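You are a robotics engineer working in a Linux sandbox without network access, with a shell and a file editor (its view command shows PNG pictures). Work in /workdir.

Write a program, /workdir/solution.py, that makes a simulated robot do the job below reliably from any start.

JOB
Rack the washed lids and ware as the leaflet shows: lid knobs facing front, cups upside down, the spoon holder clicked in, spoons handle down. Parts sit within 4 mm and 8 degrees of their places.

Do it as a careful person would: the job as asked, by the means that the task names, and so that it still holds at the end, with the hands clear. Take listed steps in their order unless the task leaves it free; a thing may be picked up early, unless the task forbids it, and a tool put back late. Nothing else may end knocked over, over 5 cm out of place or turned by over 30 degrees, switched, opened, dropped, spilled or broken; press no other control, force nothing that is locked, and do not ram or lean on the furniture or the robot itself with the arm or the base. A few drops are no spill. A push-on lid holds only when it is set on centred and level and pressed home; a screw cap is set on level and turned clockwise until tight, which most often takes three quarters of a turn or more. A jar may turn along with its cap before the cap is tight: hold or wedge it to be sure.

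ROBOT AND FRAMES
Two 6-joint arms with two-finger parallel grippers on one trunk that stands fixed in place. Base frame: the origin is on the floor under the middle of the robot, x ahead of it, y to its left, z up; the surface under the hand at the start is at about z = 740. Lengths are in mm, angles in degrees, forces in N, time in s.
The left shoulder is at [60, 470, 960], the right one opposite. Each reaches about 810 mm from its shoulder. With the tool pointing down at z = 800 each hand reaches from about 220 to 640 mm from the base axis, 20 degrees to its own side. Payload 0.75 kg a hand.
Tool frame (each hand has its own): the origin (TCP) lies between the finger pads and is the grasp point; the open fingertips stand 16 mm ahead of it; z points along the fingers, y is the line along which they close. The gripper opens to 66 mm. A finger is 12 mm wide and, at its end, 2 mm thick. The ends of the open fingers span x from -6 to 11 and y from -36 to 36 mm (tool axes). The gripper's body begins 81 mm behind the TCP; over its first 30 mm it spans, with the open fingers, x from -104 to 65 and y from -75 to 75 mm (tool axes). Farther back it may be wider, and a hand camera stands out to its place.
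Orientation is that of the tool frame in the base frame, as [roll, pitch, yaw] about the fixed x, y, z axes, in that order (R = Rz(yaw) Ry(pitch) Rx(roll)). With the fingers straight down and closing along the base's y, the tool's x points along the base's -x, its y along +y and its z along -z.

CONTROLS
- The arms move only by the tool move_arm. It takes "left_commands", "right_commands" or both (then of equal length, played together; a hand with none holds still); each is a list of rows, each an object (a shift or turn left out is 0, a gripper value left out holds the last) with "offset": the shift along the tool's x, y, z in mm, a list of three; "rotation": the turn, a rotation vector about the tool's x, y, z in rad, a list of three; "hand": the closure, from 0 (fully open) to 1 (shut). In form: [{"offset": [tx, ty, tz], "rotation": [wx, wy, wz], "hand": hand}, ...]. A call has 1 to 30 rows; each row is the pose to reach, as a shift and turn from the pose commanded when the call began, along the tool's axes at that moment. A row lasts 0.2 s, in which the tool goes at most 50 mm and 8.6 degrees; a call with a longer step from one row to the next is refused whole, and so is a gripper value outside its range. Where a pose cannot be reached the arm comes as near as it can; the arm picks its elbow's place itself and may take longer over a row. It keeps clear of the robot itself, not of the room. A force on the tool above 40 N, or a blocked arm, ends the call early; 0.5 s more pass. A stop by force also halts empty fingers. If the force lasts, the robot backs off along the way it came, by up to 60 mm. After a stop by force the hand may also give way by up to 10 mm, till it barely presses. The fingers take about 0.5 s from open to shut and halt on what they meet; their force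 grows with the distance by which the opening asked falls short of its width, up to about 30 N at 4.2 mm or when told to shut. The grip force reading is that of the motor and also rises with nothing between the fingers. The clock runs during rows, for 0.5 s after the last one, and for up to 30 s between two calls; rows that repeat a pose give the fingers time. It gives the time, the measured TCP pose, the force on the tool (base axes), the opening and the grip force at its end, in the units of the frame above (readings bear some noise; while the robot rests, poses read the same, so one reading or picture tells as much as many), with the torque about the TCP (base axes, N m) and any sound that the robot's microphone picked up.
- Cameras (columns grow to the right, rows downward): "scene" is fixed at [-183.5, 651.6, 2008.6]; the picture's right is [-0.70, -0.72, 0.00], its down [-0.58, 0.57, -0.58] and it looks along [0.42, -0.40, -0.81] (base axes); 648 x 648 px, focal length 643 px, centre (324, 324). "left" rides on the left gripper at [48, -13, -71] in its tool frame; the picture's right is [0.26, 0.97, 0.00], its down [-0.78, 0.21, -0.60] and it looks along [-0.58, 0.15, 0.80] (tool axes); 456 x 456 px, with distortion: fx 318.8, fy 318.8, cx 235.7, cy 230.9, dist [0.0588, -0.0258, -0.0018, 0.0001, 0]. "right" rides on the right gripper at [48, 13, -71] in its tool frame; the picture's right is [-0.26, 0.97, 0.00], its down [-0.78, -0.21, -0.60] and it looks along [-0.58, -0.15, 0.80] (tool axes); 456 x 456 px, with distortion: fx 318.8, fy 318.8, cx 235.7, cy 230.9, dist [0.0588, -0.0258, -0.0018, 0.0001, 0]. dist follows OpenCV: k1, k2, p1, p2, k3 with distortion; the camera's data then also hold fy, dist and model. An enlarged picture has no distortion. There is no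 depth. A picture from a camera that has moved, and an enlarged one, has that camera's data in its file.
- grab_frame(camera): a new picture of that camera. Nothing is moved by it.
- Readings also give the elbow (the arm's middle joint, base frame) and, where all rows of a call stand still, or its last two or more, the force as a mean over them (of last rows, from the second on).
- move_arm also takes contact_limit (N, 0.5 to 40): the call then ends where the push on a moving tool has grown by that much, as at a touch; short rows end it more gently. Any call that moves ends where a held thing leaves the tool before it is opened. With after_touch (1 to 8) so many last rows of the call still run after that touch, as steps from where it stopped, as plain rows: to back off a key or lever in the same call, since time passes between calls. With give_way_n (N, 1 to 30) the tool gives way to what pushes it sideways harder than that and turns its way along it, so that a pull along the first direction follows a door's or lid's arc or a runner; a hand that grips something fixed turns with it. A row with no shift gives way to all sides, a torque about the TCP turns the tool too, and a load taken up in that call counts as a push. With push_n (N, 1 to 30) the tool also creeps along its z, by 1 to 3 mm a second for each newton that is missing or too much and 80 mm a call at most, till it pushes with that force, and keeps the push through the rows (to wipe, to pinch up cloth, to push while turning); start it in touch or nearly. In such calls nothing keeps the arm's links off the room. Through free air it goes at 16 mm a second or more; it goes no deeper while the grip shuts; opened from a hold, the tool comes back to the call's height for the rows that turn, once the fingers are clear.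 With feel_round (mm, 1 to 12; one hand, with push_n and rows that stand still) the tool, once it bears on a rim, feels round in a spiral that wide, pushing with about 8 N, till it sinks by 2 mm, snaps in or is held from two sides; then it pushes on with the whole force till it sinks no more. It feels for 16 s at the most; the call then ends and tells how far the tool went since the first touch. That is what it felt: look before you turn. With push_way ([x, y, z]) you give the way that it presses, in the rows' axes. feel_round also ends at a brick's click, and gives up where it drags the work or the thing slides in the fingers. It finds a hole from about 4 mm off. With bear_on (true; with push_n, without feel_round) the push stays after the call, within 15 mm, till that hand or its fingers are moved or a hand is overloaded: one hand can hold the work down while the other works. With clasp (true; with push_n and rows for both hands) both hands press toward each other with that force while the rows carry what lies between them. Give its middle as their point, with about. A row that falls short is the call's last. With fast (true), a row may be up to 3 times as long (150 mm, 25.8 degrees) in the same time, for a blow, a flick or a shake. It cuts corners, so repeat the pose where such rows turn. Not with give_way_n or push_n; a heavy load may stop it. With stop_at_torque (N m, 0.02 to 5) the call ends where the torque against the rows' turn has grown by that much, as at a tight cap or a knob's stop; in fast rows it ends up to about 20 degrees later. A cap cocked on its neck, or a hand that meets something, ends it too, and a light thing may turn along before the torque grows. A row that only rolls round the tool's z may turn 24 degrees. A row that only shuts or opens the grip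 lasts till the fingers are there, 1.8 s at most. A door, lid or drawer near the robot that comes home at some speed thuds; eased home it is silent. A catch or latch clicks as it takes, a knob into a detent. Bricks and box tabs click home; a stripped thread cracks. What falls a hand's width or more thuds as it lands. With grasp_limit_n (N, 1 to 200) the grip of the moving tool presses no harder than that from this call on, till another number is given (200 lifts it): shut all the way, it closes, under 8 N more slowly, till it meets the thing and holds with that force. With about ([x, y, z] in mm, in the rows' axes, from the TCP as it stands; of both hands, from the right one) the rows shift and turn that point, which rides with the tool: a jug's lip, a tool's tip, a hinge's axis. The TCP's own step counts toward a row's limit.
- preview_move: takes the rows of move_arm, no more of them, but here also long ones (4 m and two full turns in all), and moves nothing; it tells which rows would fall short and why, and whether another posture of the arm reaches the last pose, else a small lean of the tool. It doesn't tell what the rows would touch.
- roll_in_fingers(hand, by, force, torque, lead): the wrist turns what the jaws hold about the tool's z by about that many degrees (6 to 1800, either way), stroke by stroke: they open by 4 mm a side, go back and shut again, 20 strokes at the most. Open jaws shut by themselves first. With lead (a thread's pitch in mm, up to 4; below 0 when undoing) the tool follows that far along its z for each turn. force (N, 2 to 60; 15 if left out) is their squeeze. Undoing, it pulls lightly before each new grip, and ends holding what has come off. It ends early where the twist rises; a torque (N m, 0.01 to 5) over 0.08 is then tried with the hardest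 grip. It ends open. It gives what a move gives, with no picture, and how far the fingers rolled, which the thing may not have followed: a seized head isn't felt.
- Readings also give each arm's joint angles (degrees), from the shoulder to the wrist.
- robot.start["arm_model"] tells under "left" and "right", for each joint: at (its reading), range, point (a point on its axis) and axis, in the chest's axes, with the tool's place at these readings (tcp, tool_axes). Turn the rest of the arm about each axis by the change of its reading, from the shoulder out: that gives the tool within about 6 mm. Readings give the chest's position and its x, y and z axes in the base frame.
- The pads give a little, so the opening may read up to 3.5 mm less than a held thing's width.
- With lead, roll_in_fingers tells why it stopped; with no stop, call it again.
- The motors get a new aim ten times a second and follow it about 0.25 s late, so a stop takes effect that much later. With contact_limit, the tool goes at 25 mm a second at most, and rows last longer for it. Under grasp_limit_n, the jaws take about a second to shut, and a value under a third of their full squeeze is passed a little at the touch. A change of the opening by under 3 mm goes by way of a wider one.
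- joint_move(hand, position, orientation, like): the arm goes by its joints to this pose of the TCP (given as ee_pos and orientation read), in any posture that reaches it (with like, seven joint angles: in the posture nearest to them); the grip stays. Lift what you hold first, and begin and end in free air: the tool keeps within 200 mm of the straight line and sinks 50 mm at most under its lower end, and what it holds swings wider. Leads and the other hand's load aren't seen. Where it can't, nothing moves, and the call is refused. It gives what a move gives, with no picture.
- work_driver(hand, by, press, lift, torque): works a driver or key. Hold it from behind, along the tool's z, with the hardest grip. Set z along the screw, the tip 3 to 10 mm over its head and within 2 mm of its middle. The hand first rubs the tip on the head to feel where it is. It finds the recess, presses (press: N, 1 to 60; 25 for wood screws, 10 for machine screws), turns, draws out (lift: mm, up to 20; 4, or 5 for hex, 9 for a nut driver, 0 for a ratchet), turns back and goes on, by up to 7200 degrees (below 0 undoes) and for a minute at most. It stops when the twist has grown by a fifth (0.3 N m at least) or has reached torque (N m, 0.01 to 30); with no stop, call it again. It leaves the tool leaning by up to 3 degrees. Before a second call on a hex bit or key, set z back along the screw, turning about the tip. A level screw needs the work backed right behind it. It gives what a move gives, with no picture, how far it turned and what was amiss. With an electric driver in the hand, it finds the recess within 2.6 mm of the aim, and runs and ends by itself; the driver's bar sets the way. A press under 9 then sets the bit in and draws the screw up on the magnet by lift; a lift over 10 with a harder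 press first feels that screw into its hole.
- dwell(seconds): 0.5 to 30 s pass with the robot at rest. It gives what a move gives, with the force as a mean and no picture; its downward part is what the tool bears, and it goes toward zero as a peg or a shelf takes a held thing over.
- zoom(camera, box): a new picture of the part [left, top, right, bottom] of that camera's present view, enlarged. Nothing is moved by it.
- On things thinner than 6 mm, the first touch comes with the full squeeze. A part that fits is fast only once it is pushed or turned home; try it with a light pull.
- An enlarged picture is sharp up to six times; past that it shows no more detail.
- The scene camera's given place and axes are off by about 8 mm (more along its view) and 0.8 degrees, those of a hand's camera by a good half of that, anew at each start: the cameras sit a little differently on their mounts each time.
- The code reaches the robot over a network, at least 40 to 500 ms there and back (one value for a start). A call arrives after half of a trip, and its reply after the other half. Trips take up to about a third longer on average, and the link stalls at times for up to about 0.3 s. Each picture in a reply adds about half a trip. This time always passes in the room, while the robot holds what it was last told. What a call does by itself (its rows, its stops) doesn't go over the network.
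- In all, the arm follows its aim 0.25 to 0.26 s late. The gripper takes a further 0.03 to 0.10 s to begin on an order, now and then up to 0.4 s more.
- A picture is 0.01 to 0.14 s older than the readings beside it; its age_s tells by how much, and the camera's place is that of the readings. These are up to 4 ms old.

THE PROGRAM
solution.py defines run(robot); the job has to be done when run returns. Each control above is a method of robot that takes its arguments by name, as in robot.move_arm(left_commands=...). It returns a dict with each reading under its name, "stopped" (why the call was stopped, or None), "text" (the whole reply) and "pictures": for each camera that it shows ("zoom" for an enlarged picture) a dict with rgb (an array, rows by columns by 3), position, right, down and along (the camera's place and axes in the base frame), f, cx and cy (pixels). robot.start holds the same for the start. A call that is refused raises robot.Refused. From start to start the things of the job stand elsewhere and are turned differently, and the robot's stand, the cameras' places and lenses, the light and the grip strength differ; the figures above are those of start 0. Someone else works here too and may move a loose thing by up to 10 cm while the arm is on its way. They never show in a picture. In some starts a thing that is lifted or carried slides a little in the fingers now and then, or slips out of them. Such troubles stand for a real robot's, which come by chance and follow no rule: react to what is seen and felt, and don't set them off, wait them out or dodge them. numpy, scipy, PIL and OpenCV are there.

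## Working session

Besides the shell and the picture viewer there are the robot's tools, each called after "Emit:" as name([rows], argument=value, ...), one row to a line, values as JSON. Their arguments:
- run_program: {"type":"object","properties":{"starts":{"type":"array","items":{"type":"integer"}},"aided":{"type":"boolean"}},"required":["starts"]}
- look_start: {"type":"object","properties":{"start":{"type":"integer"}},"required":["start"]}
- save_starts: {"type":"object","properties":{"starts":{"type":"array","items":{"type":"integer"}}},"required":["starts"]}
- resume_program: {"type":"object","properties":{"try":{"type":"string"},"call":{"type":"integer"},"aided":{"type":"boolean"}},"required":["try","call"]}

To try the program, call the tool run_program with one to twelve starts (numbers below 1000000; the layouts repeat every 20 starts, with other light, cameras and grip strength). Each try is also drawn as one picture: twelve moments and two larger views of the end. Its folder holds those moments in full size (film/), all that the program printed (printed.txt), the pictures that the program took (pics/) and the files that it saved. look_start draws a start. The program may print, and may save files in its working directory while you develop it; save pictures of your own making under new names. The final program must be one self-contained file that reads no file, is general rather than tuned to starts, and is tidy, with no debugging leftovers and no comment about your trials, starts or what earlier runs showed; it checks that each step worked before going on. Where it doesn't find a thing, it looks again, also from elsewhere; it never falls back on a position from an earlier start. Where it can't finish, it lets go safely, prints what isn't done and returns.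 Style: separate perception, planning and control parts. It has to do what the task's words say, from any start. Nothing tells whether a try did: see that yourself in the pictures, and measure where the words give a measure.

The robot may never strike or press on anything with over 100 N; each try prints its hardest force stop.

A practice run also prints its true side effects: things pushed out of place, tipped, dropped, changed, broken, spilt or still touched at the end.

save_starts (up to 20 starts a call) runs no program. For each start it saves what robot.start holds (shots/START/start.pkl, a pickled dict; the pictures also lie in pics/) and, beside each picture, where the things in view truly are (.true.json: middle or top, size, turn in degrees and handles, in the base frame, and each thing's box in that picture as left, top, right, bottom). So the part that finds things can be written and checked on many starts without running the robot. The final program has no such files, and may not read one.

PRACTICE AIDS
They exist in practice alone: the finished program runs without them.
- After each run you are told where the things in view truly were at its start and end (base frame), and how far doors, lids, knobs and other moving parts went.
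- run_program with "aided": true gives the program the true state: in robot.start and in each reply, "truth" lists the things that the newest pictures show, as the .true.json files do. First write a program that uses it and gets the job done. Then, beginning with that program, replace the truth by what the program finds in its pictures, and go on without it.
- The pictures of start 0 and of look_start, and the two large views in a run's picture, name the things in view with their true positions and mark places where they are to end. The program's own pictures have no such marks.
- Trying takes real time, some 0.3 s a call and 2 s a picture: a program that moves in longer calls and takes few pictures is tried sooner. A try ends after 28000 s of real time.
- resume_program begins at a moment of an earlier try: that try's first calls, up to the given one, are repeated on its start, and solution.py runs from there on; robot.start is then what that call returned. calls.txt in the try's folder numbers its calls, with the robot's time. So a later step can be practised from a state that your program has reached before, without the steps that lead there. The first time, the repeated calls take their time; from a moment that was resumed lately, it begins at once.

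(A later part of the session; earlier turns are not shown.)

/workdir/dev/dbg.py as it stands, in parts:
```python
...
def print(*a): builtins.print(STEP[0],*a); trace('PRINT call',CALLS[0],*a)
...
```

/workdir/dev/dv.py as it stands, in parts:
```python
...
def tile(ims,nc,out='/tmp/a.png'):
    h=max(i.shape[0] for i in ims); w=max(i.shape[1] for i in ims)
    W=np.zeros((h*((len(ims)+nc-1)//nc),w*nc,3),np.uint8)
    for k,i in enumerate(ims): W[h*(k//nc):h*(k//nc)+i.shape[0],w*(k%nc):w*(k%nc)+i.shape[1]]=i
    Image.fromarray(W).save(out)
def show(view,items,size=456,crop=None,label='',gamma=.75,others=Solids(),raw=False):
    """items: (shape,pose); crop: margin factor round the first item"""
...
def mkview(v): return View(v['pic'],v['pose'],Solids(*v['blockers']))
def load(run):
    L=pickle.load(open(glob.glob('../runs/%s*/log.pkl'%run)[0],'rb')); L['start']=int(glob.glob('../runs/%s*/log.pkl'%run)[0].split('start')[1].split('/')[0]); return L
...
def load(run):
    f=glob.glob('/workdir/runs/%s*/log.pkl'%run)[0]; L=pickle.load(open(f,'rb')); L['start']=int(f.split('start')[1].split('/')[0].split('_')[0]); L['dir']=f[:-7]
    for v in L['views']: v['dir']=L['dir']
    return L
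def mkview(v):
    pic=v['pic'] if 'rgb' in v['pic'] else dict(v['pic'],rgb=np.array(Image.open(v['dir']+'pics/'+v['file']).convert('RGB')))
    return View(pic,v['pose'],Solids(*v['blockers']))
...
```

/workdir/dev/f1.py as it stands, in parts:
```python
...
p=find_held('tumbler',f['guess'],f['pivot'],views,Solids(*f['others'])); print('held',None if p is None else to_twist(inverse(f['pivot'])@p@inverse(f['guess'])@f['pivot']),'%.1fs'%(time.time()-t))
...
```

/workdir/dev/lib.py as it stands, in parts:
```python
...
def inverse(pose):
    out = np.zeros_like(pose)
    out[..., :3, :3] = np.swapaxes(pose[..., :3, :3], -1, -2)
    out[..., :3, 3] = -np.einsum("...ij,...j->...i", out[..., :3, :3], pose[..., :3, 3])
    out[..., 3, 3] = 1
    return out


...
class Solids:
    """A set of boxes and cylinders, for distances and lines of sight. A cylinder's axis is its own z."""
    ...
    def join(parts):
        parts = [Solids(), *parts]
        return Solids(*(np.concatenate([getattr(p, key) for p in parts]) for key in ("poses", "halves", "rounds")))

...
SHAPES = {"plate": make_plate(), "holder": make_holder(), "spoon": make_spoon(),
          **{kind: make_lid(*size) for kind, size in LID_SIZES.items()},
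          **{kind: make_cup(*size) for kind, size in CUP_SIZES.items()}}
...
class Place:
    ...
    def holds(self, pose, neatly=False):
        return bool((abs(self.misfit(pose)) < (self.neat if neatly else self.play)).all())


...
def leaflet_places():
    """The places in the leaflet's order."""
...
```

```bash
cd /workdir/dev; cat > /workdir/dev/v2.py <<'E'
from dv import *
L=load('029_start102')
for s in L['servo']:
    if 372<=s['call']<=402 and s['side']=='right': print(s['call'],s['n'],s['goal'].round(1),(s['j1']-s['goal']).round(1))
E
python3 v2.py; awk '/STEP 5 /,/STEP 6 /' ../runs/029_start102/trace.txt | cut -c1-200 | sed -n 14,40p; sed -n 1,58p src/20_robot.py; python3 - <<'E'
import pickle
S=pickle.load(open('/workdir/shots/0/start.pkl','rb')); print([j['range'] for j in S['arm_model']['right']['joints']] if 'joints' in S['arm_model']['right'] else S['arm_model']['right'].keys())
E
```

```text
372 48 [ 48.   60.8  31.1 -58.3  48.   73.5] [-0.1  0.6 -0.8  0.1  0.3 -0.5]
377 1 [ 48.7  66.1  22.2 -58.3  53.   72. ] [-0.  -0.3  1.1 -0.9 -0.4  0.9]
378 1 [ 48.7  66.   23.9 -59.4  52.2  73.7] [-0.   0.3  0.2 -0.5 -0.2  0.4]
379 1 [ 48.7  66.1  25.2 -60.3  51.5  75.3] [ 0.  -0.2 -1.7  1.1  0.7 -1.7]
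380 1 [ 48.7  66.   23.5 -59.2  52.1  73.6] [ 0.   0.1 -0.6  0.3  0.1 -0.6]
381 2 [ 48.7  66.4  20.4 -57.4  53.8  70.4] [ 0.   0.5  0.3 -0.4 -0.1  0.9]
383 2 [nan nan nan nan nan nan] [nan nan nan nan nan nan]
386 1 [ 48.8  67.5  20.3 -57.6  54.   70.9] [ 0.  -0.6  1.  -0.3 -0.2  0.5]
386 4 [nan nan nan nan nan nan] [nan nan nan nan nan nan]
388 15 [ 46.7  56.2  40.  -58.5  38.1  68.5] [ 0.1  0.6 -1.2  0.8  0.5 -1. ]
393 1 [ 47.2  57.3  40.  -62.2  39.1  72.8] [ 0.   0.3 -0.7  0.7 -0.  -0.9]
394 1 [ 47.2  57.8  40.6 -63.5  38.6  74.3] [ 0.   0.3 -0.3 -0.3  0.2  0.1]
395 1 [ 47.2  58.2  41.2 -64.7  38.1  75.9] [ 0.   0.  -0.2  0.5  0.2 -0.7]
396 1 [ 47.2  58.8  41.7 -65.9  37.7  77.4] [ 0.1  0.2  0.2 -0.1 -0.   0.4]
397 1 [ 47.2  59.3  42.2 -67.   37.3  78.9] [ 0.1  0.2  0.5 -0.  -0.1 -0. ]
398 1 [ 47.2  59.9  42.5 -68.2  36.9  80.3] [-0.  -0.2  0.2  0.  -0.1  0.2]
399 1 [ 47.2  60.6  42.8 -69.3  36.6  81.7] [-0.1 -0.2  0.8 -1.1 -0.1  1.4]
400 1 [ 47.2  61.2  43.  -70.4  36.3  83.1] [-0.1 -0.1  0.6 -0.9 -0.3  1. ]
PRINT call 383 Trouble: the right arm cannot reach that far.
 > withdraw left c385
 > withdraw right c385
PRINT call 386 Trouble: the right arm cannot reach that far.
 > carry right to tube 1 [642.9 -11.7  91.2] c387
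  fit#77 c392 find_held spoon [112, 113, 114] sup 0.85 {0: 92, 1: 96, 2: 71} seen 1.9 tw [-0.4 -0.1  0.6 -1.5  1.  -0.5]
  fit#78 c392 find_held spoon [112, 113, 114] sup 0.86 {0: 92, 1: 98, 2: 73} seen 1.9 tw [-0.3 -0.4  0.3 -4.5  0.8 -1.4]
  settle [-0.6  0.5 -0.9] -> [-0.6  0.5 -0.9] 0 calls
  down c400 62:(0.1 1.3 0.1|3) 54:(0.8 -0.2 -0.4|4) 46:(-0.7 -0.3 0.2|3) 39:(-1.4 0.1 -3.5|3) 31:(-2.2 -0.9 -5.6|4) 23:(-0.2 0.9 1.5|5) 15:(0.5 -1.2 -0.9|4) 7:(0.0 -0.8 -2.4|6)
  fit#79 c402 find_held spoon [115, 116] sup 0.90 {0: 95, 1: 85} seen 0.9 tw [-0.4 -0.2 -0.1 -0.5  1.2  0.3]
  settle [-1.8  0.3 -1.9] -> [-0.3 -1.1 -2.1] 12 calls
  down c416 4:(-0.5 -0.6 -1.8|5) 0:(1.2 -0.2 1.3|6)
 > let_go right c416
  fit#80 c422 move_on spoon [117, 118, 119] sup 0.92 {0: 92, 1: 96, 2: 87} seen 1.8 tw [-0.6  0.9 -2.7 -7.4  3.1  2.5]
  RESULT 5 tube 1 OK [ 1.9 -2.   1.3  6.7] yaw 13
STEP 6 spoon call 422 t 818 cpu 75


# ======================================================================================================================
# Measures of the robot
# ======================================================================================================================

SIDES = ("left", "right")
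MIRROR = {"left": -1, "right": 1}
DOWN = rot_y(180)
JOINT_LOW = np.array([-175.0, -104, 2, -175, -105, -175])
JOINT_HIGH = np.array([175.0, 70, 178, 175, 126, 175])
JOINT_AXES = (2, 1, 1, 0, 1, 0)
UPPER_ARM, ELBOW_OFFSET, FOREARM, HAND_LENGTH = 300.0, 59.55, 300.0, 200.0
LINKS = [np.eye(4), np.eye(4), shift(ELBOW_OFFSET, 0, UPPER_ARM) @ rot_y(-90), shift(200), shift(100), shift(70)]
FLANGE_TO_TOOL = shift(130) @ rot_y(90)
LINK_MASSES = [(1, 0.79, (20, 0, 260)), (2, 0.32, (105, 0, 0)), (3, 0.41, (51, 0, 0)), (4, 0.115, (47, 0, 10)),
               (5, 0.59, (66, 0, 14))]
FULL_OPENING = 66.0
FINGERTIP, PAD_MIDDLE = 16.0, 2.5  # along the tool's z and x


def other(side):
    return SIDES[1 - SIDES.index(side)]


def shoulder_pose(side):
    return shift(60, -470 * MIRROR[side], 960)


def camera_mount(side):
    """A hand camera's nominal pose in the tool frame."""
    sign = MIRROR[side]
    return frame([48.0, 12.7 * sign, -70.7], [-0.5767, -0.1528 * sign, 0.8026], [-0.2561 * sign, 0.9666, 0])


def link_poses(joints):
    """Poses of the six links and the tool in the shoulder's frame, as (..., 7, 4, 4)."""
    joints = np.asarray(joints, float)
    poses, pose = [], np.eye(4)
    for i, (link, axis) in enumerate(zip(LINKS, JOINT_AXES)):
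        pose = pose @ link @ turn(axis, joints[..., i])
        poses.append(pose)
    return np.stack(poses + [pose @ FLANGE_TO_TOOL], -3)


def tool_pose(joints):
    return link_poses(joints)[..., 6, :, :]


def solve_joints(pose):
    """Both wrist postures (..., 2, 6) that give a tool pose in the shoulder's frame; NaN where it is out of reach."""
    wrist = pose[..., :3, 3] - HAND_LENGTH * pose[..., :3, 2]
    out = np.hypot(wrist[..., 0], wrist[..., 1])
    span = np.hypot(out, wrist[..., 2])
    upper, bend = math.hypot(UPPER_ARM, ELBOW_OFFSET), math.atan2(ELBOW_OFFSET, UPPER_ARM) / DEG
    span = np.where((span > 30) & (span < upper + FOREARM), span, np.nan)
    waist = np.arctan2(wrist[..., 1], wrist[..., 0]) / DEG
    rise = np.arctan2(wrist[..., 2], out) + np.arccos((upper ** 2 + span ** 2 - FOREARM ** 2) / (2 * upper * span))
dict_keys(['at', 'range', 'point', 'axis', 'slides', 'tcp', 'tool_axes'])
```

```bash
cd /workdir/runs; for s in $(seq 100 111); do echo -n "$s "; grep -E "RESULT [5-8] " 029_start$s/trace.txt | head -4 | awk '{ $1="";$2="";$3="";$4="";$5=""; printf "%s |", $0}' | tr -s ' '; echo; done; for s in $(seq 100 111); do awk '/STEP 5 /,/STEP 6 /' 029_start$s/trace.txt | grep -m1 shut | cut -c1-60; done
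```

```text
100  [ 0.9 -1.2 1.1 6.5] yaw 7 | [ 113.9 -335.1 -14.2 90.8] yaw -2 | [ -89.8 -164.2 -11.3 89.8] yaw 88 | [-3.9 -0. 0.5 11.7] yaw 4 |
101  [ 115.6 -189.6 -13.2 91.7] yaw -178 | [ 0.8 -2.1 0.3 5.9] yaw 3 | [-0.1 0.2 0.3 7.3] yaw 1 | [ 1.9 -0.7 0.2 5.3] yaw 1 |
102  [ 1.9 -2. 1.3 6.7] yaw 13 | [ 1.1 -0.1 0.8 5.7] yaw 5 | [ 2.6 -0.5 1.5 3.8] yaw 1 | [-0.6 -0.7 2.7 6.6] yaw 0 |
103  [-17.3 64. 12.4 87.6] yaw -180 | [-1.9 -0.1 0. 9.2] yaw 7 | [-5.4 0.5 0.9 11.4] yaw -1 | [-2.4 0.8 0.2 10.1] yaw 1 |
104  [ 3.9 -0.4 -0.8 2.5] yaw 6 | [ 131.5 -165.4 -15.8 89.6] yaw -180 | [1.4 0.7 0.9 4. ] yaw -0 | [-4.7 -0.4 0.2 10.3] yaw 1 |
105  [ 0.8 1.3 -0.1 5.4] yaw 4 | [-4.5 0.7 1.1 10.8] yaw 1 | [-4.9 -0.4 0.1 10.9] yaw -1 | [ 2.9 -1.4 -0.3 5.7] yaw -2 |
106  [0.6 0.4 1.8 6.1] yaw 1 | [1.4 0.7 2.2 6.3] yaw -6 | [-5.6 0.7 2.4 12.6] yaw -5 | [-4.7 0.4 1.9 12.9] yaw -4 |
107  [ 84.8 -353.7 -13.5 93. ] yaw 179 | [ 2.5 -2.4 1.2 4.9] yaw -1 | [ 1.1 -2.4 1.8 6.2] yaw 0 | [-6. -0.9 3.2 12.5] yaw 3 |
108  [1.8 1.9 1.2 4.4] yaw 5 | [-2.7 -0.9 -0.4 9.4] yaw 3 | [-4.3 -0.2 0.1 10.2] yaw 3 | [ 5.8 0.6 -0.4 1.6] yaw -0 |
109  [-294.2 350.7 -21. 89.6] yaw -0 | [-2.9 2. -0.3 9.1] yaw 4 | [1.3 0.9 0.5 4.5] yaw 1 | [-0.5 1.4 0.2 6.5] yaw -1 |
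110  [0.8 1. 0. 5.2] yaw 5 | [-4.6 -0. -0.4 10.4] yaw -1 | [ 3.4 1. -0.7 3. ] yaw 1 | [ 0.2 -0.5 -0.2 5.9] yaw 0 |
111  [-134.7 271.4 -15.6 90.3] yaw -92 | [-4.2 -0.6 1.2 12.1] yaw 0 | [ 0.6 -1.8 0.1 6.2] yaw -0 | [-3.8 -2.6 0.3 11.3] yaw -4 |
  shut c406 right: width 6.8 force 29.1 az 89 el 70 [ 22.  2
  shut c323 right: width 25.5 force 20.8 az 90 el 60 [  1.  
  shut c368 right: width 25.2 force 27.2 az 88 el 70 [ 11.  
  shut c327 right: width 25.4 force 20.9 az 90 el 52 [ -10. 
  shut c318 right: width 25.1 force 33.4 az 90 el 60 [   1. 
  shut c355 right: width 25.2 force 28.4 az 90 el 60 [   2. 
  shut c421 right: width 25.0 force 32.9 az 90 el 60 [  12. 
  shut c352 right: width 25.1 force 33.4 az 90 el 60 [   3. 
  shut c335 right: width 25.4 force 20.4 az 91 el 60 [   3. 
  shut c335 right: width 25.2 force 29.3 az 91 el 70 [  8.  
  shut c395 right: width 25.0 force 33.2 az 90 el 60 [  13. 
  shut c404 right: width 24.8 force 33.0 az 90 el 52 [ -11. 
```

```bash
cd /workdir/dev; cat > v2.py <<'E'
from dv import *
PL=leaflet_places()
for st in (100,101,103,104,107,109,111):
    L=load('029_start%d'%st); R=inverse(L['rack']); by={}
    for i,f in enumerate(L['fits']):
        if f['kind']=='spoon' and f['by'] in('seek','find_things') and f['call']>300: by.setdefault(f['call'],[]).append((i,f))
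    for c in list(by)[:2]:
        fs=sorted(by[c],key=lambda p:-p[1]['score'])[:3]
        print(st,c,len(fs[0][1]['views']),' | '.join('#%d sc %.2f sup %.2f seen %.1f %s%s'%(i,f['score'],f['support'],f['seen'],(R@f['pose'])[:3,3].round(),'IN' if any(p.kind=='spoon' and p.holds(R@f['pose']) for p in PL) else '') for i,f in fs))
E
python3 v2.py; grep -B8 -m1 "not where it was" ../runs/029_start100/trace.txt | cut -c1-200; cat f1.py
```

```text
100 503 4 #156 sc 0.75 sup 0.87 seen 4.0 [ 169. -153.   27.] | #152 sc 0.71 sup 0.80 seen 2.7 [93. 63. 41.] | #151 sc 0.64 sup 0.77 seen 2.4 [126. -80.  90.]IN
100 513 4 #166 sc 0.94 sup 0.92 seen 3.6 [ 113. -247.    3.] | #164 sc 0.93 sup 0.94 seen 3.6 [ 118. -247.    4.] | #165 sc 0.93 sup 0.95 seen 3.7 [ 118. -247.    4.]
101 371 4 #88 sc 0.70 sup 0.87 seen 3.7 [161. -97.  41.] | #85 sc 0.62 sup 0.80 seen 2.4 [126. -45.  91.]IN | #90 sc 0.53 sup 0.65 seen 3.6 [  69. -194.   42.]
101 383 4 #91 sc 0.74 sup 0.88 seen 1.0 [ 228. -292.   13.] | #93 sc 0.58 sup 0.75 seen 3.3 [166. -96.  38.]
103 364 4 #84 sc 0.65 sup 0.75 seen 2.9 [ 168. -112.   37.] | #78 sc 0.65 sup 0.68 seen 0.9 [  39. -228.   15.] | #85 sc 0.63 sup 0.81 seen 2.7 [ 159. -112.   28.]
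103 372 8 #92 sc 0.90 sup 0.96 seen 2.3 [96. 91. 27.] | #91 sc 0.82 sup 0.90 seen 3.4 [99. 91. 32.] | #89 sc 0.74 sup 0.69 seen 2.4 [  12. -223.    7.]
104 447 3 #105 sc 0.86 sup 0.84 seen 1.6 [ 236. -263.   14.]
104 460 4 #113 sc 1.00 sup 0.96 seen 3.3 [ 247. -315.    3.] | #112 sc 1.00 sup 0.96 seen 3.3 [ 248. -315.    2.] | #115 sc 0.98 sup 0.98 seen 3.3 [ 246. -308.    5.]
107 403 4 #110 sc 0.89 sup 0.98 seen 2.7 [   2. -196.   11.] | #109 sc 0.85 sup 0.95 seen 2.8 [   6. -199.   17.] | #104 sc 0.75 sup 0.67 seen 0.7 [  70. -249.   15.]
107 415 4 #121 sc 0.95 sup 0.96 seen 2.9 [ -90. -327.   15.] | #122 sc 0.94 sup 0.96 seen 3.0 [ -90. -327.   16.] | #123 sc 0.86 sup 0.83 seen 3.6 [ 127. -244.    4.]
109 380 4 #79 sc 0.88 sup 0.89 seen 1.4 [-8. 95. 64.] | #76 sc 0.65 sup 0.57 seen 2.5 [  19. -246.   14.] | #75 sc 0.63 sup 0.73 seen 0.9 [ -15. -203.   15.]
109 391 4 #88 sc 0.67 sup 0.64 seen 1.1 [73. 84. 72.] | #91 sc 0.65 sup 0.76 seen 2.0 [80. 88. 63.] | #84 sc 0.60 sup 0.53 seen 2.6 [-124.  229.   13.]
111 445 4 #90 sc 0.83 sup 0.88 seen 1.8 [91. 81. 36.] | #91 sc 0.77 sup 0.86 seen 2.2 [91. 79. 37.] | #88 sc 0.56 sup 0.51 seen 1.3 [ 158. -237.   13.]
111 456 4 #96 sc 0.70 sup 0.71 seen 1.1 [94. 82. 33.] | #95 sc 0.70 sup 0.70 seen 1.4 [-51. 231.  11.] | #97 sc 0.60 sup 0.63 seen 3.3 [ 19. 126. 190.]
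  fit#145 c473 find_held spoon [145, 146] sup 0.98 {0: 100, 1: 97} seen 0.7 tw [ 0.1 -0.   0.8  0.5 -2.1 -0.3]
  settle [4.6 0.3 2.5] -> [-0.3  0.7  0.4] 3 calls
  down c478 4:(0.6 1.7 1.6|6) 0:(0.6 1.1 2.0|5)
 > let_go right c478
  fit#146 c484 move_on spoon [147, 148, 149] sup 0.85 {0: 84, 1: 83, 2: 90} seen 1.3 tw [-2.8 -0.3 -4.6  2.2  9.   0.5]
  fit#147 c489 sight spoon [151, 150] sup 0.77 {0: 72, 1: 81} seen 1.2 tw [-0.4  0.1 -1.   2.5 -0.7 -0.7]
  fit#148 c493 sight spoon [152, 153] sup 0.82 {0: 90, 1: 72} seen 1.2 tw [-0.5  0.1 -0.7  2.2 -0.2  0.2]
  in fill move_on pick approach look_over
PRINT call 493 Trouble: the spoon is not where it was.
from dv import *
import lib
# find_held on the swung tumbler
L=load('028'); f=L['fits'][43]; views=[mkview(L['views'][v]) for v in f['views']]; t=time.time()
p=find_held('tumbler',f['guess'],f['pivot'],views,Solids(*f['others'])); print('held',None if p is None else to_twist(inverse(f['pivot'])@p@inverse(f['guess'])@f['pivot']),'%.1fs'%(time.time()-t))
ims=[show(v,[(SHAPES['tumbler'],p if p is not None else f['guess'])],size=330,crop=1.6) for v in views]
L=load('010_start15'); T,_=truth(L['start'],L['rack'])
room=Room(); room.rack=L['rack']; room.things=[Thing(k,p) for k,p in T]
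lib.find_things=lambda *a:[]
done=set()
for th in room.things:
    if th.kind in done: continue
    done.add(th.kind); side='left' if th.kind in LIKELY_WARE['left'] else 'right'
    views=[mkview(L['views'][i]) for i in L['S'][side]][:5]; t=time.time()
    p=find_lost(th.kind,shift(50,-60,0)@th.pose,views,150,lambda s:room.relief(s,th),room.near_work([th]))
    print(th.kind,None if p is None else (p[:3,3]-th.pose[:3,3],'%.1f'%angle_between(p[:3,2],EZ)),'%.0fs'%(time.time()-t),flush=True)
    if p is not None: ims.append(show(max(views,key=lambda v:len(Outline(th.shape,p,v,Solids()))),[(th.shape,p)],size=330,crop=1.6))
tile(ims,5)
```

```bash
cd /workdir/dev; cat > v2.py <<'E'
from dv import *
ims=[]
for st,i in ((104,113),(107,110),(107,121),(100,165),(100,151)):
    L=load('029_start%d'%st); f=L['fits'][i]; print(st,i,f['pose'][2,:3])
    for v in f['views'][:4]: ims.append(show(mkview(L['views'][v]),[(SHAPES['spoon'],f['pose'])],size=320,crop=1.4,others=Solids(*f['others']),label='%d %d'%(st,i)))
tile(ims,4)
E
python3 v2.py
```

```text
104 113 [-0.06 -0.81  0.58]
107 110 [ 0.05 -0.9  -0.44]
107 121 [ 0.   -0.01  1.  ]
100 165 [0.01 0.96 0.27]
100 151 [0.98 0.01 0.2 ]
```

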